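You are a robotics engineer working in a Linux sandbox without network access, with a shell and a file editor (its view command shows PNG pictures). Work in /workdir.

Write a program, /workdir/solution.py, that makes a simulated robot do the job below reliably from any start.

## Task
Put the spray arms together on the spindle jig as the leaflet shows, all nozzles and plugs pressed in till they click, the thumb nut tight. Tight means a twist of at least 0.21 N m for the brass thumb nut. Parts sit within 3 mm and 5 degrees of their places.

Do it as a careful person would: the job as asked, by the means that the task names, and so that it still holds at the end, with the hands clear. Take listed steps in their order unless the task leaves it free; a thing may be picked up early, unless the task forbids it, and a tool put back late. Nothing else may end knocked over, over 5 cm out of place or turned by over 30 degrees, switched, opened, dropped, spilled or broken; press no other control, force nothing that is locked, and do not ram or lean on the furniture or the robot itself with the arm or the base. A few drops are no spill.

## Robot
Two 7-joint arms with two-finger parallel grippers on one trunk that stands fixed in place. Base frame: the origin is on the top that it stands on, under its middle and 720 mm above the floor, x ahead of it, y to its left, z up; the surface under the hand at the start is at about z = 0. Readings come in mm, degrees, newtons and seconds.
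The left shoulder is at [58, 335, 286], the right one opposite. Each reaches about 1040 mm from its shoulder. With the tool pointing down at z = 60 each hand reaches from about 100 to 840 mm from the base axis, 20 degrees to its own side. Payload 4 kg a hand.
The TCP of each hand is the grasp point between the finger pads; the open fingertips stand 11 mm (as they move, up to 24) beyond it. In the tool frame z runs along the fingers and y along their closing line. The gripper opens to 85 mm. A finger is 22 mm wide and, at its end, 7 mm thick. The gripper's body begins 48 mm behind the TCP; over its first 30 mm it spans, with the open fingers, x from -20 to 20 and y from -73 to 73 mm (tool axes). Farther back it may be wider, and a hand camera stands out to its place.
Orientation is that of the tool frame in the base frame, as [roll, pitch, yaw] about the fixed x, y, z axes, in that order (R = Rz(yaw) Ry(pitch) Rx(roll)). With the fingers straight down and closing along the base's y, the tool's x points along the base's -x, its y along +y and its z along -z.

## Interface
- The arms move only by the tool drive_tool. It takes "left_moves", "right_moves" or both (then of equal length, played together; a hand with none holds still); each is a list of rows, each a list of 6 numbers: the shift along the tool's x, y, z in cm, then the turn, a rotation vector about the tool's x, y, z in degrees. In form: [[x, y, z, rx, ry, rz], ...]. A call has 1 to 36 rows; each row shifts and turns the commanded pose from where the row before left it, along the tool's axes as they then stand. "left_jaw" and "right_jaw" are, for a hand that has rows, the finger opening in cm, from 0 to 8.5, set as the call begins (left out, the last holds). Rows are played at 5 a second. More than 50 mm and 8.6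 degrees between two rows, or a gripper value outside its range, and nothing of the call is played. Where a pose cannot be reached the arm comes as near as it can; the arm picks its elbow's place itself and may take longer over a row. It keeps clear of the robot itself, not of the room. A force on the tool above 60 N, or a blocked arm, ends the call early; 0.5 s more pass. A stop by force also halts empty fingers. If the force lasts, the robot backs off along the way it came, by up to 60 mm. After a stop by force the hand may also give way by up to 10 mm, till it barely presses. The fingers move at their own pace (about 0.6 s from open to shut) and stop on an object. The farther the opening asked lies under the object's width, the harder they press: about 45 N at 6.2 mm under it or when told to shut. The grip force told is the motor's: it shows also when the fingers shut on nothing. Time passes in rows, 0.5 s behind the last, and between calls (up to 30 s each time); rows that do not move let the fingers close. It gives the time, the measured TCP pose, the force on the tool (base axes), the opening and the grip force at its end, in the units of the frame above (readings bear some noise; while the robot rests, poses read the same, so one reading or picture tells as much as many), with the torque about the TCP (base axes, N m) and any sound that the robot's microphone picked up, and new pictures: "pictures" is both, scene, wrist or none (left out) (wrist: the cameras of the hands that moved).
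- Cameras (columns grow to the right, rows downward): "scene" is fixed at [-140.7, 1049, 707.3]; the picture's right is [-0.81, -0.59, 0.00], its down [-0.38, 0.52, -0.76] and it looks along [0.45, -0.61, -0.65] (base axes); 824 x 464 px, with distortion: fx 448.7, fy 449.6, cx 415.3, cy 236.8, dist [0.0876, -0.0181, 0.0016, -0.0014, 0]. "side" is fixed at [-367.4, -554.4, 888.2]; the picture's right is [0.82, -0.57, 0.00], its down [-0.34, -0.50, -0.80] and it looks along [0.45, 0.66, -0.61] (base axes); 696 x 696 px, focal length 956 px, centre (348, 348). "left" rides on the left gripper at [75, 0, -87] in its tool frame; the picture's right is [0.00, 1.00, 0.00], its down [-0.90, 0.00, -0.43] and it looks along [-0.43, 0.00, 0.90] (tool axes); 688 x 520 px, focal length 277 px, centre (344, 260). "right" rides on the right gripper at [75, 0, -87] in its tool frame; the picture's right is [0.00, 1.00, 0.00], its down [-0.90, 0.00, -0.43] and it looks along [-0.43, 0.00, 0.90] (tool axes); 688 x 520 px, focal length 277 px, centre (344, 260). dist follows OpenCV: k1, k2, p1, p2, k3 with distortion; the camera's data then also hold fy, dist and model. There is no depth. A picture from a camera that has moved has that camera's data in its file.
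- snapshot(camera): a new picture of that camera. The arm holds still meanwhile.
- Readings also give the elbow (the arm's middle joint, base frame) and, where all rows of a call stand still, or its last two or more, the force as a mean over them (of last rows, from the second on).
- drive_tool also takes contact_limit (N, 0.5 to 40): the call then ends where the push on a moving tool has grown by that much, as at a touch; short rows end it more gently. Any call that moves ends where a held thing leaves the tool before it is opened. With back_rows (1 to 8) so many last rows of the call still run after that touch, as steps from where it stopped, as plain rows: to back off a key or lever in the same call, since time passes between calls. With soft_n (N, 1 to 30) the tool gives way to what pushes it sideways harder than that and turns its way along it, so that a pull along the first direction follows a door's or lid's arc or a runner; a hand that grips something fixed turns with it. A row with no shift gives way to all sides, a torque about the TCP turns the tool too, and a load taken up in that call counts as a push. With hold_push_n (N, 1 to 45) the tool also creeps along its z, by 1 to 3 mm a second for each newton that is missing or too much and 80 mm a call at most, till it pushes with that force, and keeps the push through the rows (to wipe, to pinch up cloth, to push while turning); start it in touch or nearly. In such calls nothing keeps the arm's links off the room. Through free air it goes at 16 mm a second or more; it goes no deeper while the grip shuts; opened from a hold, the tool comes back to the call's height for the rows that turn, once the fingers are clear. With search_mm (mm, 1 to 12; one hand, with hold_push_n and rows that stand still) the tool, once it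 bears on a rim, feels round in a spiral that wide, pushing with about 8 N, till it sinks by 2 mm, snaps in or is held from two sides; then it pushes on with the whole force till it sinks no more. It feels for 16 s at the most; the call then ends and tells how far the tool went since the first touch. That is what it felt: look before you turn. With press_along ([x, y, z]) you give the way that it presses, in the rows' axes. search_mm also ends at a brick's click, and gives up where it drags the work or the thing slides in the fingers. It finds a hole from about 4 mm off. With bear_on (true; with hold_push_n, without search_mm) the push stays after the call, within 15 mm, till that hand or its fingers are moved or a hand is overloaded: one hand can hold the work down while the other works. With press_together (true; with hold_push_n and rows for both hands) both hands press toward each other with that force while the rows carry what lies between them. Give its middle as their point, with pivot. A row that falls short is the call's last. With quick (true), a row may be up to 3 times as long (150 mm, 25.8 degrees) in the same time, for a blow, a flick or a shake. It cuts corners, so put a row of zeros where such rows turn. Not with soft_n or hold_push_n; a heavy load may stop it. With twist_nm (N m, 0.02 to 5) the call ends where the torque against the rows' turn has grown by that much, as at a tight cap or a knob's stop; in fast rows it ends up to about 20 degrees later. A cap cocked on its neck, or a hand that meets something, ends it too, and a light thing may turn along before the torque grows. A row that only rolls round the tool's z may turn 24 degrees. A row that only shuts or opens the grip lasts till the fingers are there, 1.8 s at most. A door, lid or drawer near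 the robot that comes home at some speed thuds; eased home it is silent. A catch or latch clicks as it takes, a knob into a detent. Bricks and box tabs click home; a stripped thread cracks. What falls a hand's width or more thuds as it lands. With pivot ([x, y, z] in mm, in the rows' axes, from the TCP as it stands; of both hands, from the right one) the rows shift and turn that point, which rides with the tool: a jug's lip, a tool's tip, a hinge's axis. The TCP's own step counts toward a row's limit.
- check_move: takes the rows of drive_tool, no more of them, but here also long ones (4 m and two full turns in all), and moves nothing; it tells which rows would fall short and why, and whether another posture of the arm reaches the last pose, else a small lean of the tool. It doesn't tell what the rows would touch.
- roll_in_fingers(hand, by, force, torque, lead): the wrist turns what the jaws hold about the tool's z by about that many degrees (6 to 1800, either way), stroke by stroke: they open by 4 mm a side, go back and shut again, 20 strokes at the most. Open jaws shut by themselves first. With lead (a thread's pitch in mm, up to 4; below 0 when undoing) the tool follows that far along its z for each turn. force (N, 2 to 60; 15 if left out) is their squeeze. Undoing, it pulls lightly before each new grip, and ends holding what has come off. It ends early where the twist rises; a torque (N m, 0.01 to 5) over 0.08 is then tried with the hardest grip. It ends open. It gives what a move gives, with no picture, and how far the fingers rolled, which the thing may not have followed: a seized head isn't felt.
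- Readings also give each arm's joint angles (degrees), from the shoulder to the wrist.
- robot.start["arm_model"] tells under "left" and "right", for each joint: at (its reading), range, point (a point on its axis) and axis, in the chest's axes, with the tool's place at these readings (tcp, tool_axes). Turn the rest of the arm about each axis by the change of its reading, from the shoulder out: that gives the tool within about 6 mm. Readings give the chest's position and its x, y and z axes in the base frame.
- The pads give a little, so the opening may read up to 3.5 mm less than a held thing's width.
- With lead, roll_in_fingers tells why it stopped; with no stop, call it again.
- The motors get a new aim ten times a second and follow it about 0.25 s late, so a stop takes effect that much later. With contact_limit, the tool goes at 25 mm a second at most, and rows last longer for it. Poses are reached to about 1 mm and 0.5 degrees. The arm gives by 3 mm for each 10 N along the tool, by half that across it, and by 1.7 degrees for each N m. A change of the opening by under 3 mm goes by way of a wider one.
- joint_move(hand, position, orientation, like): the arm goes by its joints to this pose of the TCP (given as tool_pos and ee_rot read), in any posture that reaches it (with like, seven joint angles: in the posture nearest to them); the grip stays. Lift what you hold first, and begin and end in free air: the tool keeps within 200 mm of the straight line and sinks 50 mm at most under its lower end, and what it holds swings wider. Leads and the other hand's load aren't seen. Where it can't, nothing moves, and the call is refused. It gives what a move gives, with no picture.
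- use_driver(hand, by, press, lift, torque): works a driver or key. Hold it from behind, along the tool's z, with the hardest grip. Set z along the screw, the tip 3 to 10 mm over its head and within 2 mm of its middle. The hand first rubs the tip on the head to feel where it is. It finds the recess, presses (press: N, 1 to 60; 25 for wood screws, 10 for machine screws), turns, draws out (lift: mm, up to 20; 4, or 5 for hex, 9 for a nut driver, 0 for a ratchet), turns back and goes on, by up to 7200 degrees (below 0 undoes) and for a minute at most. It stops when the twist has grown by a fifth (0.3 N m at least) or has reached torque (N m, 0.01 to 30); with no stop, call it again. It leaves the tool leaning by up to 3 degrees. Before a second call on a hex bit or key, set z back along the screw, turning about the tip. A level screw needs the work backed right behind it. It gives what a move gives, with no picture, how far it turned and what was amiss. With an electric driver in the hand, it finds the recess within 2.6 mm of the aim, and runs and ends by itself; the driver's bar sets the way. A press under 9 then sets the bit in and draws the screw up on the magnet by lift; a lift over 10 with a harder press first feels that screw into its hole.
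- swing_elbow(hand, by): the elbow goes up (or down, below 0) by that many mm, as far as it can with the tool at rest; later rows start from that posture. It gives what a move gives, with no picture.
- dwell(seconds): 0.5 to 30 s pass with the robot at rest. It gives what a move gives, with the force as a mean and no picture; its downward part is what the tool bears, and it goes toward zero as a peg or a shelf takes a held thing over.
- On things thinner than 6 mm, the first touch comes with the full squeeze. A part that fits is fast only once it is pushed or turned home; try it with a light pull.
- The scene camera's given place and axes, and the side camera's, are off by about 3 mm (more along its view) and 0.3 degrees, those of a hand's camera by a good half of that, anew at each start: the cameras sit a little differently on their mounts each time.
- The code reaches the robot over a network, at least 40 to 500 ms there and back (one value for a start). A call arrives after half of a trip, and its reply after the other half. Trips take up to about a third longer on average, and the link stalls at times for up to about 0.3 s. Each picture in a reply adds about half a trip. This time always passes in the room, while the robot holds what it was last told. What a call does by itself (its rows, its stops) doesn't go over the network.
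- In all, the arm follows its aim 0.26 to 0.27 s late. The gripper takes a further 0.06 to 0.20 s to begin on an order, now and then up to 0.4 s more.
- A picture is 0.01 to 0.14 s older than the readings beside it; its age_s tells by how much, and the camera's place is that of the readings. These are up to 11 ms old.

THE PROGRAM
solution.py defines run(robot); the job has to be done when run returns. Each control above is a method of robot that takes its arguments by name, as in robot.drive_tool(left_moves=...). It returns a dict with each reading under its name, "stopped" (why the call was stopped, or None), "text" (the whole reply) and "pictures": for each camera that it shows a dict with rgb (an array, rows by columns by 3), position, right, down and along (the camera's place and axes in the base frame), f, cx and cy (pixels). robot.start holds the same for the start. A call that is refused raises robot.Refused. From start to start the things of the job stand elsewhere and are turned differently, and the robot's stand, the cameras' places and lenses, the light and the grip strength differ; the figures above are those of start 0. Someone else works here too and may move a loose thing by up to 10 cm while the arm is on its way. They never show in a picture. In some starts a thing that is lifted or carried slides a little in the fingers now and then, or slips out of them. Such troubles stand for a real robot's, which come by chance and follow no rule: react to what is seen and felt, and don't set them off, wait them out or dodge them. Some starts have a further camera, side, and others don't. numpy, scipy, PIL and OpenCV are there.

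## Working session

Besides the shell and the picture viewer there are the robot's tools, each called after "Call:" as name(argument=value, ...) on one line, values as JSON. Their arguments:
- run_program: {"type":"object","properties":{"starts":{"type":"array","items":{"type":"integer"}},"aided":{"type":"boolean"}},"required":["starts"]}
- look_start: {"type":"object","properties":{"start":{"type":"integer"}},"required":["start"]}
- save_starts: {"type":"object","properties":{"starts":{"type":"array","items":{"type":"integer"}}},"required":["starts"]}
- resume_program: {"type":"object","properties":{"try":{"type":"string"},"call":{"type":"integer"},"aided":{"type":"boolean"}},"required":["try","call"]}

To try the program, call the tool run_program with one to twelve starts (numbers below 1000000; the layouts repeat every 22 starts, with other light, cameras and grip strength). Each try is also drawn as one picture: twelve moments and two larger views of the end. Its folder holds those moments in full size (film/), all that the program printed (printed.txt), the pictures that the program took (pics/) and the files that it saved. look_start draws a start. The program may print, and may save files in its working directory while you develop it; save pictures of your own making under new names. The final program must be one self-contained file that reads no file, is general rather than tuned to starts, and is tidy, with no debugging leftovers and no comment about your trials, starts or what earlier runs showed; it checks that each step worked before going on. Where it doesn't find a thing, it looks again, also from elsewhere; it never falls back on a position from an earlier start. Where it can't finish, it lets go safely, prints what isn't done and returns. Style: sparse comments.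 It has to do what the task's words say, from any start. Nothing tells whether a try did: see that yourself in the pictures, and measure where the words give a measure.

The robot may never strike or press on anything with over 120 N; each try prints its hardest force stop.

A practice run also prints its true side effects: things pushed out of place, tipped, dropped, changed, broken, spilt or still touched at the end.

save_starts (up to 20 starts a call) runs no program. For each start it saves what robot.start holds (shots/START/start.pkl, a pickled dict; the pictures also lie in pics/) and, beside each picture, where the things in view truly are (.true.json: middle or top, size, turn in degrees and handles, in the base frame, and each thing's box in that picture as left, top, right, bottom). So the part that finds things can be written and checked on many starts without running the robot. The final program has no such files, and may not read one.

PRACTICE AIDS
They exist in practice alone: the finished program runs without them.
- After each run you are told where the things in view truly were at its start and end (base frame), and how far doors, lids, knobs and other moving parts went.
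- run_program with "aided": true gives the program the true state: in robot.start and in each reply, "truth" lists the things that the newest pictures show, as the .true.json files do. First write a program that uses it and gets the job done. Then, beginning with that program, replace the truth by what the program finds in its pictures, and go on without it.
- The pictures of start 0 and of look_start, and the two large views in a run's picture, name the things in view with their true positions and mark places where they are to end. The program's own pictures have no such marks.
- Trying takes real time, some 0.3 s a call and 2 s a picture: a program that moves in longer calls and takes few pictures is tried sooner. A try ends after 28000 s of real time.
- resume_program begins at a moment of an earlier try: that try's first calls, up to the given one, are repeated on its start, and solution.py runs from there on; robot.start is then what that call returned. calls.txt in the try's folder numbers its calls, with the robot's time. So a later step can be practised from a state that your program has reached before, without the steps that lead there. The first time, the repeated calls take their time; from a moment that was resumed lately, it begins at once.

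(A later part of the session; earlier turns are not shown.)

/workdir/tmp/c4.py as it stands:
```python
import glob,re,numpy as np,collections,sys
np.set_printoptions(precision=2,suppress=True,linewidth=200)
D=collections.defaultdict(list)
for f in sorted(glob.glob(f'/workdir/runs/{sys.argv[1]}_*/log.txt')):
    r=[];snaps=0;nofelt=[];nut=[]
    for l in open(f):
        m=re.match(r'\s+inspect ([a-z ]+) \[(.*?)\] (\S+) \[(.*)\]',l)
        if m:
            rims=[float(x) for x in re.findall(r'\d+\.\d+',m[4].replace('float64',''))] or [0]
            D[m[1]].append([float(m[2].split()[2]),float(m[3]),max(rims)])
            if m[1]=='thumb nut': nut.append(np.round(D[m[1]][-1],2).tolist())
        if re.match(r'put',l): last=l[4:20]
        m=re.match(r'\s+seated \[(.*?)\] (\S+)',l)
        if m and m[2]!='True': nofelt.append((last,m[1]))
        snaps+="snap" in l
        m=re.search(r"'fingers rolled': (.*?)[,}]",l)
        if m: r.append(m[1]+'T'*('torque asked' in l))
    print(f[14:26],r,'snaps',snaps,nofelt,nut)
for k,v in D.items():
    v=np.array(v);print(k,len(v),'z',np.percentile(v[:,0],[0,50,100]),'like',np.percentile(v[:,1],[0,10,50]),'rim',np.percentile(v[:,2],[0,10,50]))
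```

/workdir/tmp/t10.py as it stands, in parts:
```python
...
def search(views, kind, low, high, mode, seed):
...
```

```bash
cd /workdir; python tmp/c4.py 030 | cut -c1-200; n=$(grep -n "plan rinse arm" runs/030_start63/log.txt | head -1 | cut -d: -f1); sed -n "$n,$((n+75))p" runs/030_start63/log.txt | cut -c1-230
```

```text
030_start56/ ['1030.0', '740.0', '398.0T'] snaps 14 [] [[-0.87, 0.8, 0.62], [-0.92, 0.8, 0.68]]
030_start57/ ['1030.0', '740.0', '397.0T'] snaps 14 [] [[-0.08, 0.79, 0.63], [-0.31, 0.77, 0.61]]
030_start58/ ['1030.0', '740.0', '373.0T'] snaps 14 [] [[-0.55, 0.78, 0.66], [-0.59, 0.76, 0.66]]
030_start59/ ['1030.0', '740.0', '541.0', '217.0T'] snaps 14 [] [[-0.55, 0.79, 0.61], [-0.47, 0.79, 0.66]]
030_start60/ ['1030.0', '740.0', '398.0T'] snaps 14 [] [[0.11, 0.73, 0.52], [-0.61, 0.76, 0.62]]
030_start61/ ['1030.0', '740.0', '398.0T'] snaps 14 [] [[-0.96, 0.79, 0.63], [-0.79, 0.75, 0.64]]
030_start62/ ['960.0', '820.0', '372.0T'] snaps 14 [] [[0.13, 0.51, 0.51], [-0.62, 0.58, 0.49]]
030_start63/ ['1030.0', '740.0', '398.0T'] snaps 14 [] [[-0.53, 0.85, 0.66], [-0.65, 0.81, 0.61]]
030_start64/ ['1030.0', '750.0', '372.0T'] snaps 14 [] [[-0.85, 0.63, 0.48], [-0.18, 0.6, 0.54]]
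030_start65/ ['960.0', '820.0', '520.0', '238.0', '380.0T'] snaps 14 [] [[0.32, 0.82, 0.62], [-0.3, 0.82, 0.7], [-0.33, 0.82, 0.66]]
030_start66/ ['1030.0', '750.0', '520.0', '1.0T'] snaps 14 [] [[-0.27, 0.78, 0.7], [-1.19, 0.65, 0.66]]
030_start70/ ['1030.0', '740.0', '398.0T'] snaps 14 [] [[-0.2, 0.8, 0.59], [-0.25, 0.74, 0.61]]
bearing bush 13 z [-1.83 -0.8  -0.15] like [0.49 0.55 0.6 ] rim [0.28 0.41 0.57]
wash arm 12 z [-0.32  0.11  0.51] like [0.51 0.62 0.7 ] rim [0.51 0.62 0.7 ]
wash nozzle 87 z [-2.57 -0.54  8.8 ] like [0.   0.   0.83] rim [0.06 0.29 0.53]
large end plug 24 z [-3.09 -1.04  0.5 ] like [0.48 0.63 0.76] rim [0.37 0.42 0.55]
spacer sleeve 12 z [-2.34 -1.28  0.24] like [0.57 0.61 0.75] rim [0.5  0.51 0.61]
rinse arm 15 z [-1.38 -0.41  0.42] like [0.   0.   0.81] rim [0.12 0.15 0.81]
rinse nozzle 48 z [-3.19 -1.28  1.01] like [0.48 0.57 0.7 ] rim [0.2  0.44 0.54]
small end plug 24 z [-2.93 -1.91  0.14] like [0.43 0.46 0.59] rim [0.34 0.43 0.49]
thrust ring 12 z [-1.18 -0.    0.89] like [0.   0.59 0.69] rim [0.49 0.56 0.62]
thumb nut 25 z [-1.19 -0.53  0.32] like [0.51 0.61 0.78] rim [0.48 0.51 0.62]
plan rinse arm [349.52 102.71  -0.  ] room 7.0 [395.51 103.84  26.97   1.41   0.    -0.  ] stance 1 
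  418.1 drive moves=7 t_jaw=3.3 -> [393.8 103.   70.4   1.1  -0.2   0.1] F [0.2 0.3 0.4] gap 33.1 J3 -44   
  420.2 swing by=57.594256901905396 -> [394.6 103.   71.2   1.2  -0.2   0. ] F [-0.8 -0.3  0.1] gap 33.1 J3 -10   
  look
   confirm rinse arm [ 0.4  -0.39] [0.88 0.88]
  421.6 drive moves=3 -> [395.8 104.3  50.3   1.7   0.5   0. ] F [-0.5  0.1  0.2] gap 33.1 J3 -8   
  look
   confirm rinse arm [-0.03 -0.09] [0.88 0.88]
  423.2 drive moves=4 limit=4 -> [396.2 103.2  31.1   1.2  -0.2   0. ] F [-0.6  0.8  0.3] gap 33.1 J3 -9   
  424.3 drive moves=2 limit=4 -> [396.  103.2  27.3   1.2  -0.2   0.1] F [ 0.  -0.1 -0.4] gap 33.1 J3 -8   
  425.5 drive moves=2 t_jaw=1.0 -> [396.1 103.1  27.5   1.1  -0.2   0.1] F [-0.7  0.5  0. ] gap 22.0 J3 -8   
   held [ 0.11 -0.02  0.69]
  426.9 drive moves=4 -> [395.3 104.2  71.5   1.6   0.1   0. ] F [-0.5  0.4 -1.7] gap 22.0 J3 -10   
put rinse arm [344.61 320.56  78.  ] room 7.0 [298.5  320.62 105.66 179.92   0.    -0.  ]
  430.4 drive moves=12 -> [387.6 217.7 180.5  86.9  -0.1  -0.2] F [-0.5  1.2 -0.3] gap 22.0 J3 9   
  433.6 drive moves=13 -> [299.9 321.3 162.7 179.8   0.4  -0.3] F [ 0.8  0.2 -0.5] gap 22.0 J3 25   
  look
   load rinse arm [-1.73 -0.07 12.53] perp 5.9 -12.4 [0.11 0.81]
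  434.8 drive moves=2 -> [ 299.6  320.1  154.3 -179.8   -0.7    0.1] F [ 3.9  0.  -0.7] gap 22.0 J3 25   
  436.6 drive moves=11 limit=5 -> [ 299.6  320.4  137.9 -179.8   -1.3    0.1] F [-0.3 -0.4 -1. ] gap 22.0 J3 29  stopped in row 6 (left hand): touch 
  443.4 drive moves=4 ush_n=9 ch_mm=4 -> [293.2 338.4 103.5 179.8  -3.5  -0.8] F [-2.4  4.7  2.4] gap 22.6 J3 26 J6 22 stopped in row 4 (left hand): the force on the tool passed its limit at 60 N (the readings are from after the s
  446.7 drive moves=13 -> [ 299.3  320.4  162.8 -179.8    0.1    0.2] F [ 0.4 -0.9 -0.7] gap 22.6 J3 28   
TROUBLE the rinse arm does not go down the spindle
put rinse arm [324.92 540.59   0.  ] room 7.0 [278.81 540.59  27.66 180.    -0.     0.  ]
  450.9 drive moves=7 -> [ 282.1  538.3   70.7 -179.9   -0.     0.1] F [ 0.2  0.1 -0.3] gap 22.6 J3 22   
  look
   load rinse arm [ 0.5  -1.53  4.62] perp 3.1 -7.8 [0.19 0.42]
  453.3 drive moves=8 limit=3 -> [ 277.1  542.2   35.2 -179.7   -0.8    0. ] F [1.2 0.3 1.4] gap 21.9 J3 14 J6 17  
  456.8 drive moves=17 limit=2 -> [277.5 540.6  24.9 179.8  -0.1  -0.2] F [-1.6 -0.2  1.7] gap 21.9 J3 13 J6 15 stopped in row 14 (left hand): touch 
  458.3 drive moves=2 t_jaw=3.1 -> [277.5 541.   25.  179.9   0.7  -0.2] F [-0.2 -0.6  0. ] gap 31.5 J3 14 J6 16  
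  460.5 drive moves=4 -> [276.7 541.3  69.5 179.9   0.7  -0.2] F [ 0.5  0.2 -0.4] gap 31.5 J3 22   
  464.5 drive moves=13 t_jaw=8.5 -> [342.6 451.8 213.3  89.7 -25.   -0.1] F [ 0.1 -0.5 -0.4] gap 84.9 J3 -6   
  look
  467.8 drive moves=10 t_jaw=8.5 -> [363.6 257.6 208.6 105.1  37.1  -0.4] F [0.  0.2 0.6] gap 84.9 J3 7   
  look
  470.2 drive moves=7 t_jaw=8.5 -> [369.5 306.1 217.6 150.2  25.3   0.2] F [-0.2  0.2  0. ] gap 84.9 J3 16   
  look
jig again [-1.91  7.95] [-4.37 13.37] [0.09 0.22 0.7 ]
   inspect rinse arm [ 0.67 -0.25  0.42] 0 [np.float64(0.1), np.float64(0.13), np.float64(0.08)]
plan rinse arm [324.92 540.59   0.  ] room 7.0 [278.92 540.59  26.97   0.    -0.     0.  ] stance 1 
  475.3 drive moves=15 t_jaw=3.3 -> [ 348.9  433.7  144.4 -104.9   12.8    0.2] F [-1.1 -0.7 -0.9] gap 33.2 J3 42   
  479.0 drive moves=15 t_jaw=3.3 -> [277.9 539.8  71.   -0.1  -0.    0. ] F [-0.2  0.3 -0.2] gap 33.2 J3 64   
  481.3 joint like=[-21.607516552847834, 31.11208516041983, 31.9, 132.27279322873963, -27.049999999999997, 33.06512161084052, -106.44248344715218] ition=[277.9, 539.8, 71.0] ation=[180.0, 0.0, 179.9] -> [278.1 539.6  71.1  -0.1   
  483.7 joint like=[-43.91503310569566, 24.724170320839658, 0.0, 131.54558645747926, 7.105427357601002e-15, 23.73024322168105, -135.98496689430436] ition=[277.9, 539.8, 71.0] ation=[180.0, 0.0, 179.9] -> [278.  540.   71.1  -0.1  
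  look
   confirm rinse arm [-2.95  3.45] [0 0]
  486.8 drive moves=8 t_jaw=8.5 -> [418.9 510.1 318.9 -14.7 -12.1   0.1] F [ 1.1 -0.2  0.1] gap 85.2 J3 1   
  look
  489.2 drive moves=4 t_jaw=8.5 -> [463.7 463.8 250.  -30.4 -24.9  -0.1] F [-1.  -0.1  0.3] gap 85.2 J3 -4   
  look
found rinse arm [377.8 577.4  -0. ] 0.79 1
TROUBLE the rinse arm was not where it had been seen
  493.6 drive moves=8 t_jaw=8.5 -> [375.7 209.3 212.6 -74.9 -25.1  -0.2] F [-0.2 -0.2 -0.7] gap 85.2 J3 -21   
  look
  497.6 drive moves=10 t_jaw=8.5 -> [ 357.4  395.5  208.9 -105.2   36.6    0.5] F [-0.2 -0.2  0.6] gap 85.2 J3 -45   
  500.6 joint like=[-35.443943930633836, 26.013958211773588, 0.0, 105.13250472737035, -23.054064275105617, 79.32450877842227, -28.967186284871023] ition=[357.4, 395.5, 208.9] ation=[179.5, 36.600000000000016, 74.8] -> [ 358.   394
  look
  503.6 drive moves=7 t_jaw=8.5 -> [ 364.2  349.1  217.8 -149.7   24.9   -0.3] F [-0.5  0.7  0.7] gap 85.2 J3 -9   
  look
jig again [-0.01 -0.19] [0. 0.] [0.76 0.77 0.77]
   inspect rinse arm [0.48 0.78 0.38] 0 [np.float64(0.11), np.float64(0.12), np.float64(0.09)]
plan rinse arm [377.81 577.36  -0.  ] room 7.0 [423.8  576.54  26.97 178.97  -0.    -0.  ] stance 1 
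  508.5 drive moves=8 t_jaw=3.3 -> [424.  573.8  72.  178.8  -0.2   0.1] F [ 1.1  0.3 -0.1] gap 33.6 J3 -11   
  look
   confirm rinse arm [-0.69  0.11] [0.9 0.9]
  509.9 drive moves=3 -> [424.2 578.   48.5 178.8   0.2  -0.2] F [0.5 0.5 0. ] gap 33.6 J3 -10   
  look
   confirm rinse arm [ 0.38 -0.03] [0.91 0.91]
  511.5 drive moves=4 limit=4 -> [423.9 577.2  32.  178.8  -0.2   0.2] F [-0.2 -0.3 -0.3] gap 33.6 J3 -9   
  512.5 drive moves=2 limit=4 -> [423.2 576.4  27.4 179.4   0.2  -0.1] F [ 0.  -0.5  0.5] gap 33.6 J3 -9   
  514.0 drive moves=2 t_jaw=1.0 -> [423.2 576.4  27.6 179.4   0.2  -0.1] F [-0.1  0.5  0.8] gap 21.8 J3 -9   
   held [ 0.38 -0.51  0.79]
  515.5 drive moves=4 -> [422.8 576.9  72.5 178.8  -0.   -0.1] F [-0.2  0.2 -0.5] gap 21.8 J3 -12   
put rinse arm [340.24 333.93  78.  ] room 7.0 [385.86 333.46 105.76 179.41   0.    -0.  ]
  518.6 drive moves=8 -> [387.6 335.5 161.5 179.4  -0.1   0.4] F [-0.4  0.3 -0.5] gap 21.8 J3 -17   
  look
```

```bash
cd /workdir; for s in 59 65 66 70; do echo "== $s"; n=$(grep -n "^put thumb nut" runs/030_start$s/log.txt | tail -1 | cut -d: -f1); sed -n "$n,\$p" runs/030_start$s/log.txt | grep -v '^  look' | cut -c1-260 | sed 's/drive moves/dm/'; done
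```

```text
== 59
put thumb nut [345.22 269.55 110.7 ] room 7.0 [345.56 269.26 139.4  139.89  -0.     0.  ]
  637.5 dm=12 -> [344.4 268.1 165.  139.9  -0.1  -0.1] F [-0.2  0.2 -0.9] gap 31.2 J3 -3   
   load thumb nut [-0.72  0.06  1.06] perp 0.0 -0.2 [0.76 0.83]
  638.9 dm=3 -> [346.  268.5 153.5 139.8  -0.1  -0.1] F [ 0.4 -0.5 -1. ] gap 31.2 J3 -3   
  640.1 dm=3 limit=5 -> [345.4 269.9 143.9 140.3   0.4   0.2] F [ 0.6 -1.7 -0.6] gap 31.2 J3 -3   
  641.8 dm=7 limit=4 -> [345.5 269.7 139.7 140.1   0.1   0.1] F [-0.1 -0.1  0.3] gap 30.9 J3 -3  stopped in row 5 (left hand): touch 
   seated [-0.13  0.43  0.3 ] True
  643.1 dm=2 t_jaw=4.1 -> [344.8 269.1 139.7 139.6   0.1   0.1] F [ 1.3 -0.3  0.6] gap 41.4 J3 -3   
  644.4 dm=3 -> [345.2 268.4 174.5 139.6   0.1   0.1] F [0.3 0.1 0. ] gap 41.4 J3 -3   
   inspect thumb nut [-0.08  0.22 -0.55] 0.79 [np.float64(0.61)]
  646.9 dm=8 t_jaw=4.4 -> [ 345.1  270.3  172.2 -168.5   -0.     0. ] F [ 0.2 -0.7  0. ] gap 44.3 J3 4   
  649.5 dm=9 t_jaw=4.4 -> [ 345.6  269.9  168.1 -110.3    0.1    0.2] F [ 0.8 -0.9 -0.4] gap 44.3 J3 11   
  650.7 dm=3 -> [ 344.6  269.2  150.4 -109.9    0.1    0. ] F [ 0.4 -0.2 -0.2] gap 44.3 J3 11   
  652.1 dm=4 limit=5 -> [ 345.1  270.5  138.5 -110.4    0.1    0. ] F [0.3 0.7 0.1] gap 44.3 J3 11   
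  719.3 roll_ by=1200.0 force=20 orque=0.3 lead=1.5 -> [344.8 270.  134.4 -60.7  -0.    0.5] F [ 0.2  0.6 -0.1] gap 48.1 J3 -78   {'fingers rolled': 1030.0, 'strokes': 6}
  781.2 roll_ by=1200.0 force=20 orque=0.3 lead=1.5 -> [344.6 269.7 131.4 -80.7   0.5   0.5] F [-0.2  0.5 -0.3] gap 48.1 J3 -98   {'fingers rolled': 740.0, 'strokes': 5}
  840.6 roll_ by=768.0013128234532 force=20 orque=0.3 lead=1.5 -> [ 343.7  269.8  132.8 -103.4   -0.1    1. ] F [ 0.3 -0.1 -0.6] gap 48.4 J3 -126   {'fingers rolled': 541.0, 'strokes': 6}
  888.1 roll_ by=227.0013128234532 force=20 orque=0.3 lead=1.5 -> [345.1 270.3 134.4  31.2   0.4  -0.4] F [-0.5  0.  -0.5] gap 48.6 J3 -95  the twist at the wrist rose to the torque asked for {'fingers rolled': 217.0, 'strokes': 6}
  889.2 dm=2 -> [345.1 270.1 174.3  31.2   0.5  -0.5] F [0.1 0.  0.2] gap 48.4 J3 -100   
   inspect thumb nut [-0.03  0.05 -0.47] 0.79 [np.float64(0.66)]
  890.7 dm=3 -> [345.8 270.9 230.2  31.2   0.4  -0.6] F [ 0.7  0.6 -0.6] gap 48.4 J3 -108   
  892.2 joint like=[-28.498836893168274, 33.64427024392729, -71.80000000000001, 118.0904770047269, 31.13279508536948, 74.96501765025015, 96.00216761481383] ition=[345.8, 270.9, 230.2] ation=[-179.4, 0.4000000000000006, -148.80000000000004] -> [346.1 270.8 230.
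  895.3 joint like=[-21.098255339752413, 19.816405365890937, -49.25, 118.13571550709037, 18.999192628054224, 64.99752647537522, 113.35325142222075] ition=[345.8, 270.9, 230.2] ation=[-179.4, 0.4000000000000006, -148.80000000000004] -> [346.6 270.3 230.1  31.2 
  898.4 joint like=[11.503489320495177, 2.9328107317818684, 0.0, 119.07143101418075, -0.2016147438915512, 57.29505295075044, 137.4065028444415] ition=[345.8, 270.9, 230.2] ation=[-179.4, 0.4000000000000006, -148.80000000000004] -> [346.1 269.9 230.6  31.2   0.
== 65
put thumb nut [294.97 319.68 110.7 ] room 7.0 [298.84 318.27 140.21 159.9   30.     0.  ]
  787.3 dm=9 -> [522.7 140.5 287.4  91.6  29.7  -0.3] F [-1.  -0.3  0.4] gap 31.5 J3 6   
  790.0 dm=10 -> [300.  317.6 164.3 160.3  30.2  -0.1] F [ 0.  -0.7 -1.2] gap 31.5 J3 19   
   load thumb nut [-0.62  0.14  0.75] perp -0.1 0.5 [0.71 0.83]
  791.2 dm=2 -> [298.  317.9 155.3 159.6  29.9   0.1] F [ 0.1 -0.1 -0.6] gap 31.5 J3 20   
  792.3 dm=3 limit=5 -> [298.7 318.3 145.  159.6  29.8   0.1] F [ 0.2  0.2 -0.5] gap 31.5 J3 20   
  794.1 dm=7 limit=4 -> [299.2 318.4 140.9 160.1  30.3   0. ] F [ 0.4 -0.3 -0.9] gap 31.2 J3 20  stopped in row 6 (left hand): touch 
   seated [0.21 0.17 0.71] True
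  795.3 dm=2 t_jaw=4.1 -> [299.2 318.4 140.8 160.1  30.3   0. ] F [0.8 0.7 0.3] gap 40.7 J3 20   
  796.6 dm=4 -> [315.9 311.9 175.2 160.1  30.2  -0. ] F [-0.1 -0.4  0.7] gap 40.7 J3 20   
   inspect thumb nut [-0.22  0.04  0.32] 0.82 [np.float64(0.62)]
  800.4 dm=15 t_jaw=4.4 -> [ 294.9  319.1  169.2 -100.2   -0.2    0.1] F [-0.3 -0.3 -0.3] gap 43.9 J3 31   
  801.8 dm=4 -> [ 294.2  320.3  150.1 -100.     0.1   -0.3] F [ 0.3 -0.2 -0.2] gap 43.9 J3 32   
  803.0 dm=3 limit=5 -> [295.2 319.5 138.4 -99.9   0.1  -0.2] F [ 0.  -0.4  0.5] gap 43.9 J3 36   
  868.7 roll_ by=1200.0 force=20 orque=0.3 lead=1.5 -> [294.7 320.1 135.3  19.8  -0.6   0. ] F [-0.9 -0.3  0.4] gap 48.3 J3 -22   {'fingers rolled': 960.0, 'strokes': 6}
  933.1 roll_ by=1200.0 force=20 orque=0.3 lead=1.5 -> [295.1 319.5 134.1 -79.9  -0.2  -0.3] F [ 0.3  0.2 -0.5] gap 48.3 J3 -106   {'fingers rolled': 820.0, 'strokes': 6}
  999.8 roll_ by=758.0034027694819 force=20 orque=0.3 lead=1.5 -> [295.3 320.1 132.   49.6  -0.1   0.1] F [-0.1 -0.3  0. ] gap 47.6 J3 -68   {'fingers rolled': 520.0, 'strokes': 7}
  1022.6 roll_ by=238.0034027694819 force=20 orque=0.3 lead=1.5 -> [296.1 319.9 135.2  -8.3  -0.2  -0.3] F [ 0.6  0.7 -0.1] gap 47.6 J3 -91   {'fingers rolled': 238.0, 'strokes': 3}
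  1023.6 dm=2 -> [295.6 319.8 174.8  -8.2  -0.1  -0.4] F [ 0.5  0.  -0.5] gap 47.6 J3 -100   
   inspect thumb nut [-0.02  0.21 -0.3 ] 0.82 [np.float64(0.7)]
  1027.0 dm=13 t_jaw=4.4 -> [ 295.3  319.9  159.2 -100.1    0.1   -0.3] F [ 0.1  0.4 -0.1] gap 44.4 J3 -129   
  1028.1 dm=3 -> [ 295.2  319.7  141.9 -100.    -0.     0.1] F [ 0.1 -0.1  0.4] gap 44.4 J3 -128   
  1029.5 dm=4 limit=5 -> [ 295.2  319.7  130.2 -100.    -0.     0.1] F [-0.4  0.   0.4] gap 44.4 J3 -126   
  1094.5 roll_ by=450.0 force=20 orque=0.3 lead=1.5 -> [295.  319.5 132.9 106.1   0.4  -0.1] F [ 0.2 -0.6  1.1] gap 47.6 J3 -80  the twist at the wrist rose to the torque asked for {'fingers rolled': 380.0, 'strokes': 7}
  1095.5 dm=2 -> [294.5 318.8 172.3 106.2   0.4  -0.2] F [0.6 0.1 0.4] gap 47.6 J3 -92   
   inspect thumb nut [-0.21 -0.08 -0.33] 0.82 [np.float64(0.66)]
  1096.8 dm=3 -> [295.4 318.8 231.2 106.1   0.3  -0.2] F [ 0.3 -0.4  0.1] gap 47.6 J3 -106   
  1100.3 joint like=[-51.13912551394918, 16.72706264977794, -71.0, 125.01815411678763, 19.40351994493647, 63.95843115439584, 44.50076090393532] ition=[295.4, 318.8, 231.2] ation=[-179.8, 0.29999999999999405, -73.90000000000002] -> [295.8 318.5 231.4 106.1   0.
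  1102.2 joint like=[-21.60868827092377, -4.659406025333091, -22.45, 125.42723117518143, -1.5947200825952943, 58.38764673159376, 73.95114135590299] ition=[295.4, 318.8, 231.2] ation=[-179.8, 0.29999999999999405, -73.90000000000002] -> [295.1 318.7 230.6 106.  
  1104.0 joint like=[3.182623458152456, -4.4188120506661805, 0.0, 126.05446235036287, 0.4105598348094113, 58.27529346318752, 70.50228271180598] ition=[295.4, 318.8, 231.2] ation=[-179.8, 0.29999999999999405, -73.90000000000002] -> [295.1 318.7 230.8 106.    0.
== 66
put thumb nut [294.94 319.61 110.7 ] room 7.0 [295.51 319.94 138.4   29.94   0.    -0.  ]
  759.6 dm=11 -> [295.2 319.  161.1  29.9   0.1   0.2] F [ 0.6 -0.4 -1. ] gap 31.7 J3 -12   
   load thumb nut [-0.16 -0.02  0.87] perp 0.4 0.2 [0.58 0.76]
  761.1 dm=2 -> [296.1 320.1 153.1  29.9  -0.3  -0.5] F [-0.1  0.2 -0.1] gap 31.7 J3 -12   
  762.4 dm=3 limit=5 -> [295.5 320.3 142.4  29.8   0.1  -0. ] F [ 0.1 -0.4 -0.8] gap 31.7 J3 -12   
  764.1 dm=7 limit=4 -> [295.3 320.2 139.2  29.8   0.1  -0. ] F [ 0.3 -0.7 -0.4] gap 31.7 J3 -12  stopped in row 5 (left hand): touch 
   seated [-0.17  0.28  0.8 ] True
  765.7 dm=2 t_jaw=4.1 -> [295.3 320.2 139.2  29.8   0.1  -0. ] F [-0.2 -0.8 -0.3] gap 40.3 J3 -12   
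  767.0 dm=3 -> [294.1 320.  173.9  29.9   0.2  -0.1] F [ 0.4  0.3 -0.3] gap 40.3 J3 -12   
   inspect thumb nut [ 0.03  0.39 -0.27] 0.78 [np.float64(0.7)]
  771.4 dm=16 t_jaw=4.4 -> [295.9 320.6 171.2 145.2   0.4   0. ] F [0.3 0.1 0. ] gap 43.9 J3 -7   
  775.5 dm=16 t_jaw=4.4 -> [ 295.1  319.8  168.3 -100.1   -0.1    0.1] F [-0.2  0.5 -1.7] gap 43.9 J3 -1   
  776.8 dm=3 -> [ 293.8  319.4  150.  -100.2   -0.     0. ] F [-0.1  0.3  0.3] gap 43.9 J3 -1   
  778.1 dm=3 limit=5 -> [ 295.3  320.   138.1 -100.2   -0.     0.1] F [ 1.5  0.4 -0.2] gap 43.9 J3 -1   
  846.7 roll_ by=1200.0 force=20 orque=0.3 lead=1.5 -> [294.9 319.9 134.9 -49.6   0.1   0.7] F [ 0.6  0.1 -0.3] gap 48.5 J3 -82   {'fingers rolled': 1030.0, 'strokes': 6}
  907.7 roll_ by=1200.0 force=20 orque=0.3 lead=1.5 -> [295.  320.2 133.2 -79.4  -0.2   0.1] F [-0.4 -0.3  0.8] gap 48.5 J3 -105   {'fingers rolled': 750.0, 'strokes': 5}
  975.3 roll_ by=757.9980849497892 force=20 orque=0.3 lead=1.5 -> [294.9 319.9 131.9  51.2   0.6   0.1] F [-0.2  0.   0.3] gap 47.6 J3 -68   {'fingers rolled': 520.0, 'strokes': 7}
  987.3 roll_ by=237.99808494978925 force=20 orque=0.3 lead=1.5 -> [295.2 320.3 131.8  51.3   0.6   0. ] F [-0.5 -0.9  0. ] gap 47.6 J3 -68  the twist at the wrist rose to the torque asked for {'fingers rolled': 1.0, 'strokes': 2}
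  988.5 dm=2 -> [296.  320.8 171.   51.3   0.6   0. ] F [ 0.2 -0.9  1.1] gap 47.6 J3 -81   
   inspect thumb nut [ 0.11  0.13 -1.19] 0.65 [np.float64(0.66)]
  990.3 dm=3 -> [295.  320.5 229.8  51.3   0.6  -0.1] F [ 1.   0.3 -0.5] gap 47.6 J3 -106   
  994.1 joint like=[-59.640618670675835, 8.790775471993836, -70.46666666666667, 125.51333867149872, 12.035521513169435, 59.3521387706354, 111.38432645766822] ition=[295.0, 320.5, 229.8] ation=[-179.9, 0.6000000000000009, -128.7] -> [295.6 320.5 230.   51.2   0
  996.1 joint like=[-21.91092800601374, -4.913836792009246, -22.35, 125.92000800724807, -1.596717730245849, 57.778208155953095, 129.17648968650235] ition=[295.0, 320.5, 229.8] ation=[-179.9, 0.6000000000000009, -128.7] -> [294.6 321.2 230.1  51.2   0.7  -0.1] 
  998.1 joint like=[2.8781439879725177, -4.62767358401849, 0.0, 126.54001601449613, 0.506564539508302, 57.656416311906185, 125.55297937300466] ition=[295.0, 320.5, 229.8] ation=[-179.9, 0.6000000000000009, -128.7] -> [295.5 320.6 230.2  51.2   0.7  -0.1] F [ 0
== 70
put thumb nut [345.79 270.37 110.7 ] room 7.0 [345.88 270.33 138.41 159.95  -0.    -0.  ]
  662.4 dm=11 -> [346.3 269.4 161.8 160.2  -0.   -0.4] F [-0.5 -0.6 -0.7] gap 31.5 J3 -6   
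   load thumb nut [ 0.16 -0.75  0.96] perp 0.7 -0.2 [0.31 0.73]
  663.6 dm=2 -> [346.5 270.  154.4 160.   -0.2   0. ] F [ 0.   0.1 -1.2] gap 31.3 J3 -6   
  664.8 dm=3 limit=5 -> [345.3 270.7 142.7 159.7   0.3   0.2] F [-0.9 -0.2 -1. ] gap 31.3 J3 -6   
  666.1 dm=7 limit=4 -> [345.6 270.3 141.6 159.7   0.2   0.1] F [ 0.4 -0.1 -0.2] gap 31.3 J3 -6  stopped in row 3 (left hand): touch 
  672.5 dm=4 ush_n=9 ch_mm=4 -> [344.9 270.2 138.6 159.5  -0.3   0.2] F [-0.4 -0.3 -0.6] gap 31.3 J3 -6  stopped in row 4 (left hand): it sank and bears again, or is held from two sides {'the left tool went since the first touch': [-0.1, 0.1, -0.1]}
  673.4 dm=1 limit=5 -> [344.9 270.1 138.6 160.   -0.1   0.1] F [-2.4  1.1  1.7] gap 31.3 J3 -6   
  674.5 dm=4 limit=4 -> [345.  270.1 138.6 160.   -0.    0.2] F [-0.1  1.5  1.4] gap 31.3 J3 -6  stopped in row 3 (left hand): touch 
   seated [-0.91 -0.33  0.19] True
  675.7 dm=2 t_jaw=4.1 -> [345.  270.  138.5 160.    0.4  -0.1] F [ 0.4  0.4 -0.1] gap 41.1 J3 -6   
  677.1 dm=3 -> [345.5 269.9 173.  160.    0.2  -0.1] F [-0.6 -0.3 -0.7] gap 41.1 J3 -6   
   inspect thumb nut [-0.11  0.21 -0.2 ] 0.8 [np.float64(0.59)]
  680.5 dm=13 t_jaw=4.4 -> [ 344.9  270.6  168.5 -109.8    0.1    0. ] F [-0.1  0.1 -0.1] gap 44.3 J3 7   
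  682.0 dm=4 -> [ 345.5  269.6  151.3 -110.    -0.     0. ] F [-0.5  1.   0.2] gap 44.3 J3 7   
  683.4 dm=4 limit=5 -> [ 345.2  270.3  138.2 -110.     0.1    0. ] F [ 0.3 -0.4  0.6] gap 44.3 J3 7   
  750.5 roll_ by=1200.0 force=20 orque=0.3 lead=1.5 -> [345.  270.3 133.9 -60.1   0.6  -0.5] F [ 0.  -0.5 -0.6] gap 47.2 J3 -78   {'fingers rolled': 1030.0, 'strokes': 6}
  812.3 roll_ by=1200.0 force=20 orque=0.3 lead=1.5 -> [345.4 269.7 130.3 -80.2   0.1  -0.3] F [-0.4  0.1  1. ] gap 46.6 J3 -98   {'fingers rolled': 740.0, 'strokes': 5}
  863.9 roll_ by=768.0029426251122 force=20 orque=0.3 lead=1.5 -> [345.2 270.3 128.  112.2  -0.5   0.5] F [-0.4  0.1  0.3] gap 46.6 J3 -46  the twist at the wrist rose to the torque asked for {'fingers rolled': 398.0, 'strokes': 5}
  864.9 dm=2 -> [345.1 269.3 168.  112.2  -0.6   0.4] F [-0.8  0.3 -0.6] gap 46.6 J3 -52   
   inspect thumb nut [-0.3   0.02 -0.25] 0.74 [np.float64(0.61)]
  866.3 dm=3 -> [346.8 269.5 231.1 112.3  -0.6   0.3] F [-0.2  0.3 -0.5] gap 46.6 J3 -55   
  869.6 joint like=[11.208681509837376, 3.4639790765245806, 0.0, 118.29960633464869, -0.7838745885626297, 58.15772455376163, 56.90599538639648] ition=[346.8, 269.5, 231.1] ation=[179.7, -0.6000000000000009, -67.69999999999999] -> [347.2 269.5 231.5 112.2  -0.8
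```

```bash
cd /workdir; grep -hE "^   load (wash|rinse) arm" runs/029_*/log.txt runs/030_*/log.txt | cut -c1-100; grep -hE "^   load" runs/029_*/log.txt runs/030_*/log.txt | grep -v arm | awk '{print}' | python -c "
import sys,re,numpy as np,collections
D=collections.defaultdict(list)
for l in sys.stdin:
    m=re.match(r'\s+load ([a-z ]+) \[(.*?)\] perp (\S+) (\S+) \[(.*?)\]',l)
    D[m[1]].append(list(map(float,m[2].split()))+[float(m[3]),float(m[4])]+list(map(float,m[5].split())))
np.set_printoptions(precision=2,suppress=True,linewidth=200)
for k,v in D.items():
    v=np.array(v);print(k,len(v),'median',np.median(v,0),'perp pct',np.percentile(v[:,3],[0,5,95,100]),'rot',np.percentile(v[:,4],[0,5,95,100]))
"
```

```text
   load wash arm [ 0.02 -0.58 -0.64] perp -0.4 -0.2 [0.29 0.87]
   load rinse arm [-0.26  0.55  0.54] perp 0.1 -0.2 [0.45 0.74]
   load wash arm [-0.26  0.32 -0.11] perp -0.3 0.3 [0.37 0.81]
   load rinse arm [-0.82 -0.09  0.49] perp -0.4 -0.0 [0.57 0.77]
   load wash arm [ 0.44 -0.77  0.59] perp 0.7 0.3 [0.2  0.74]
   load rinse arm [0.03 0.64 0.7 ] perp 0.4 -0.7 [0.37 0.81]
   load wash arm [-0.37 -0.12  0.71] perp 0.1 0.6 [0.35 0.7 ]
   load rinse arm [0.07 0.58 0.33] perp 0.2 -0.8 [0.3  0.82]
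   load wash arm [0.02 0.11 0.85] perp 0.5 0.2 [0.38 0.8 ]
   load rinse arm [0.81 1.03 0.68] perp 1.0 0.2 [0.17 0.79]
   load wash arm [-0.42 -0.11  0.87] perp 0.2 0.2 [0.41 0.79]
   load rinse arm [0.36 0.   0.52] perp 0.6 -0.3 [0.7  0.89]
   load wash arm [-0.32 -0.23  0.18] perp -0.2 -0.3 [0.45 0.77]
   load rinse arm [1.07 0.72 2.6 ] perp 2.4 -2.4 [0.27 0.7 ]
   load wash arm [ 0.32 -0.08  0.22] perp 0.4 0.1 [0.41 0.64]
   load rinse arm [0.3  0.56 0.17] perp 0.3 -0.4 [0.25 0.73]
   load wash arm [ 0.2  -0.1   0.18] perp 0.3 0.0 [0.5  0.78]
   load rinse arm [-0.17  0.37 -0.06] perp -0.2 0.5 [0.44 0.67]
   load wash arm [0.17 0.49 0.35] perp 0.3 -0.1 [0.31 0.77]
   load rinse arm [-1.1   0.24  1.27] perp -0.1 -0.0 [0.48 0.82]
   load wash arm [-0.38  0.3   1.02] perp 0.3 0.1 [0.39 0.74]
   load rinse arm [ 0.04 -0.23  0.83] perp 0.5 0.2 [0.51 0.71]
   load wash arm [-0.03 -0.04 -0.3 ] perp -0.2 0.2 [0.32 0.81]
   load rinse arm [-0.44  0.29  0.97] perp 0.2 -0.1 [0.51 0.8 ]
   load wash arm [-0.4   0.62  0.17] perp -0.2 -0.2 [0.36 0.67]
   load rinse arm [0.84 1.69 0.5 ] perp 1.0 0.6 [0.13 0.6 ]
   load wash arm [-0.24 -1.    0.16] perp -0.1 0.1 [0.26 0.82]
   load rinse arm [0.19 0.1  0.07] perp 0.2 0.1 [0.68 0.78]
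   load wash arm [0.68 0.34 0.14] perp 0.6 0.3 [0.25 0.76]
   load rinse arm [-0.18  0.36  0.44] perp 0.1 0.0 [0.46 0.86]
   load wash arm [ 0.14 -0.06  0.69] perp 0.5 0.3 [0.48 0.85]
   load rinse arm [-0.1  -0.03  0.53] perp 0.2 0.3 [0.8  0.87]
   load wash arm [0.03 0.43 0.47] perp 0.3 -0.2 [0.33 0.69]
   load rinse arm [0.82 0.4  0.76] perp 1.1 -0.0 [0.32 0.73]
   load wash arm [-0.05  0.88  0.33] perp 0.1 -0.1 [0.34 0.72]
   load rinse arm [-0.13  0.01  0.52] perp 0.2 0.3 [0.78 0.87]
   load wash arm [ 0.11  0.07 -0.27] perp -0.1 -0.0 [0.62 0.75]
   load rinse arm [ 0.16 -1.    0.58] perp 0.5 -0.4 [0.24 0.55]
   load wash arm [0.36 0.48 0.31] perp 0.5 0.1 [0.28 0.87]
   load rinse arm [-1.73 -0.07 12.53] perp 5.9 -12.4 [0.11 0.81]
   load rinse arm [ 0.5  -1.53  4.62] perp 3.1 -7.8 [0.19 0.42]
   load rinse arm [-0.26 -0.03  0.56] perp 0.1 -0.1 [0.64 0.78]
   load wash arm [-0.5   0.25  0.59] perp -0.1 -0.1 [0.46 0.76]
   load rinse arm [-0.24  0.56  0.46] perp 0.1 0.1 [0.28 0.71]
   load wash arm [ 0.32 -0.22  0.04] perp 0.3 -0.0 [0.42 0.83]
   load rinse arm [0.12 0.08 0.55] perp 0.4 -0.1 [0.7  0.83]
   load wash arm [-0.39 -0.03  0.6 ] perp 0.0 -0.0 [0.57 0.85]
   load rinse arm [0.04 0.87 0.65] perp 0.4 -0.0 [0.21 0.88]
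   load wash arm [-0.65 -0.28  1.35] perp 0.3 -0.3 [0.28 0.79]
   load rinse arm [-0.95  0.07  0.38] perp -0.6 -0.3 [0.44 0.74]
bearing bush 24 median [-0.59 -0.11  1.48  0.25 -0.1   0.58  0.79] perp pct [-0.5  -0.28  0.58  0.8 ] rot [-0.6  -0.58  0.58  0.6 ]
wash nozzle 155 median [-1.28  0.11  1.58 -0.1  -2.3   0.55  0.78] perp pct [-1.5 -0.9  0.8  1.4] rot [-12.    -5.43   1.1    5.8 ]
large end plug 49 median [-1.38  0.05  1.59 -0.1  -7.4   0.53  0.8 ] perp pct [-1.6  -1.08  0.6   1.  ] rot [-19.   -14.28  -2.46   3.9 ]
spacer sleeve 24 median [-1.32  0.07  2.05  0.   -2.4   0.52  0.82] perp pct [-0.8  -0.6   0.98  1.  ] rot [-3.1  -2.88 -1.48 -0.8 ]
rinse nozzle 101 median [-1.16  0.15  1.46 -0.1  -2.5   0.53  0.75] perp pct [-1.3 -0.9  0.7  1.3] rot [-7.  -4.5  7.6 10.8]
small end plug 49 median [-0.93  0.14  1.18  0.1  -8.5   0.48  0.67] perp pct [-1.4  -0.86  0.8   1.2 ] rot [-13.7  -13.42   3.72   5.  ]
thrust ring 24 median [-2.26  0.07  3.27  0.   -3.1   0.54  0.71] perp pct [-0.7  -0.58  0.68  1.1 ] rot [-6.8  -6.52  1.38  2.4 ]
thumb nut 24 median [-0.64  0.08  0.88 -0.05 -0.15  0.59  0.76] perp pct [-0.6  -0.48  0.67  1.  ] rot [-1.1  -0.9   0.98  1.4 ]
```

```bash
cd /workdir; grep -c crack runs/029_*/log.txt runs/030_*/log.txt | grep -v ':0'; grep -HE "^(plan|put) rinse arm" runs/029_*/log.txt runs/030_*/log.txt | python -c "
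import sys,re,numpy as np
for l in sys.stdin:
    v=[np.array(list(map(float,x.split()))) for x in re.findall(r'\[(.*?)\]',l)]
    print(l[5:16],l.split(':')[1][:4],re.search(r'room (\S+)',l)[1],'off %.0f tilt %.0f'%(np.hypot(*(v[0][:2]-v[1][:2])),v[1][4]),end='; ' if 'plan' in l else '\n')
"; grep -hE "'heard'" runs/029_*/log.txt runs/030_*/log.txt | sed -E "s/.*'heard': ([^,}]*).*/\1/" | sort | uniq -c
```

```text
029_start44 plan 7.0 off 1 tilt 10; 029_start44 put  7.0 off 1 tilt 10
029_start45 plan 7.0 off 0 tilt 0; 029_start45 put  7.0 off 0 tilt -0
029_start46 plan 7.0 off 46 tilt 0; 029_start46 put  7.0 off 46 tilt 0
029_start47 plan 7.0 off 46 tilt 0; 029_start47 put  7.0 off 45 tilt 0
029_start48 plan 7.0 off 46 tilt 0; 029_start48 put  7.0 off 46 tilt 0
029_start49 plan 7.0 off 46 tilt 0; 029_start49 put  7.0 off 45 tilt 0
029_start50 plan 7.0 off 46 tilt 0; 029_start50 put  7.0 off 45 tilt 0
029_start51 plan 7.0 off 46 tilt -0; 029_start51 put  7.0 off 45 tilt -0
029_start52 plan 7.0 off 1 tilt 10; 029_start52 put  7.0 off 0 tilt 10
029_start53 plan 7.0 off 1 tilt 10; 029_start53 put  7.0 off 1 tilt 10
029_start54 plan 7.0 off 46 tilt 0; 029_start54 put  7.0 off 46 tilt -0
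029_start55 plan 7.0 off 0 tilt 0; 029_start55 put  7.0 off 1 tilt 0
030_start56 plan 7.0 off 45 tilt 10; 030_start56 put  7.0 off 45 tilt 10
030_start57 plan 7.0 off 46 tilt 0; 030_start57 put  7.0 off 46 tilt 0
030_start58 plan 7.0 off 0 tilt 0; 030_start58 put  7.0 off 1 tilt 0
030_start59 plan 7.0 off 0 tilt -0; 030_start59 put  7.0 off 1 tilt 0
030_start60 plan 7.0 off 46 tilt -0; 030_start60 put  7.0 off 46 tilt -0
030_start61 plan 7.0 off 0 tilt 0; 030_start61 put  7.0 off 0 tilt 0
030_start62 plan 7.0 off 46 tilt 0; 030_start62 put  7.0 off 47 tilt -0
030_start63 plan 7.0 off 46 tilt 0; 030_start63 put  7.0 off 46 tilt 0
030_start63 put  7.0 off 46 tilt -0
030_start63 plan 7.0 off 46 tilt -0; 030_start63 plan 7.0 off 46 tilt -0; 030_start63 put  7.0 off 46 tilt 0
030_start64 plan 6.7 off 46 tilt 0; 030_start64 put  7.0 off 46 tilt 0
030_start65 plan 7.0 off 1 tilt 10; 030_start65 plan 7.0 off 1 tilt 10; 030_start65 put  7.0 off 1 tilt 10
030_start66 plan 7.0 off 1 tilt 10; 030_start66 put  7.0 off 1 tilt 10
030_start70 plan 7.0 off 46 tilt -0; 030_start70 put  7.0 off 46 tilt -0
    336 'snap'
      5 'thud'
```

```bash
cd /workdir; for s in 56 59 62 64 65 66 70; do echo "== $s"; awk '/^plan/{p=1} p' runs/030_start$s/log.txt | grep -E "TROUBLE|^found|forget|drag|pushed|(confirm|beside).*\] \[0\.?[0-2 ]|^plan.*relay" | cut -c1-130; done; grep -h "found thumb" runs/030_start{56,66,70}/log.txt runs/029_start53/log.txt
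```

```text
== 56
   beside thumb nut [0.18 0.05] [0 0]
found thumb nut [400.1  55.6   0. ] 0.81 1
TROUBLE the thumb nut was not where it had been seen
== 59
   beside large end plug [1.21 0.69] [0.   0.75 0.11 0.  ]
found small end plug [89.  56.2 -0. ] 0.72 1
TROUBLE the small end plug was not where it had been seen
== 62
TROUBLE the wash nozzle slipped out of the fingers
found wash nozzle [268.2 485.8   8. ] 0.69 0
plan wash nozzle [268.2  485.78   8.  ] room 7.0 [265.05 511.58  27.02 -83.04  40.    -0.  ] stance 0 relay
found rinse nozzle [422.7  -5.2  -0. ] 0.65 1
TROUBLE the rinse nozzle was not where it had been seen
found small end plug [235.7  62.1  -0. ] 0.67 1
TROUBLE the small end plug was not where it had been seen
== 64
TROUBLE the rinse nozzle slipped out of the fingers
found rinse nozzle [69.3 86.8  7. ] 0.69 0
plan rinse nozzle [69.32 86.76  7.  ] room 3.7 [  95.34   87.23   27.06 -178.98   40.     -0.  ] stance 0 relay
found small end plug [ 57.2 104.5   0. ] 0.61 1
TROUBLE the small end plug was not where it had been seen
plan rinse nozzle [69.74 86.69  7.  ] room 1.9 [  95.75   87.11   27.06 -179.07   40.     -0.  ] stance 0 relay
found small end plug [ 57.  104.4   0. ] 0.6 1
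TROUBLE the small end plug was not where it had been seen
plan rinse nozzle [69.84 86.37  7.  ] room 1.2 [  95.84   87.21   27.06 -178.16   40.     -0.  ] stance 0 relay
== 65
TROUBLE the bearing bush slipped out of the fingers
found bearing bush [370.5 387.4  10. ] 0.82 1
TROUBLE the wash nozzle slipped out of the fingers
found wash nozzle [443.1 460.2   8. ] 0.78 0
plan wash nozzle [443.14 460.22   8.  ] room 4.4 [435.29 450.31  25.36 -19.95   0.     0.  ] stance 0 relay
plan wash nozzle [395.43 531.51   8.  ] room 7.0 [395.21 507.35  27.77  89.47  32.     0.  ] stance 0 relay
TROUBLE the rinse arm slipped out of the fingers
found rinse arm [275.6  86.3  -0. ] 0.91 1
== 66
   confirm wash nozzle [-0. -0.] [0 0]
found wash nozzle [ 89.  672.9   8. ] 0.78 0
TROUBLE the wash nozzle was not where it had been seen
plan wash nozzle [ 88.96 672.89   8.  ] room 7.0 [ 83.51 698.3   27.02 -77.9   40.    -0.  ] stance 0 relay
   beside thumb nut [0.   0.44] [0 0]
found thumb nut [341.5 -59.3   0. ] 0.79 1
TROUBLE the thumb nut was not where it had been seen
== 70
   beside thumb nut [-0.07 -0.07] [0 0]
found thumb nut [444.9 -83.    0. ] 0.81 1
TROUBLE the thumb nut was not where it had been seen
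found thumb nut [399.9  55.4   0. ] 0.85 1
found thumb nut [400.1  55.6   0. ] 0.81 1
found thumb nut [341.5 -59.5  -0. ] 0.87 1
found thumb nut [341.5 -59.3   0. ] 0.79 1
found thumb nut [444.9 -83.1  -0. ] 0.75 1
found thumb nut [444.9 -83.    0. ] 0.81 1
found thumb nut [ 343.  -102.9    0. ] 0.79 1
found thumb nut [ 342.3 -102.4    0. ] 0.75 1
```

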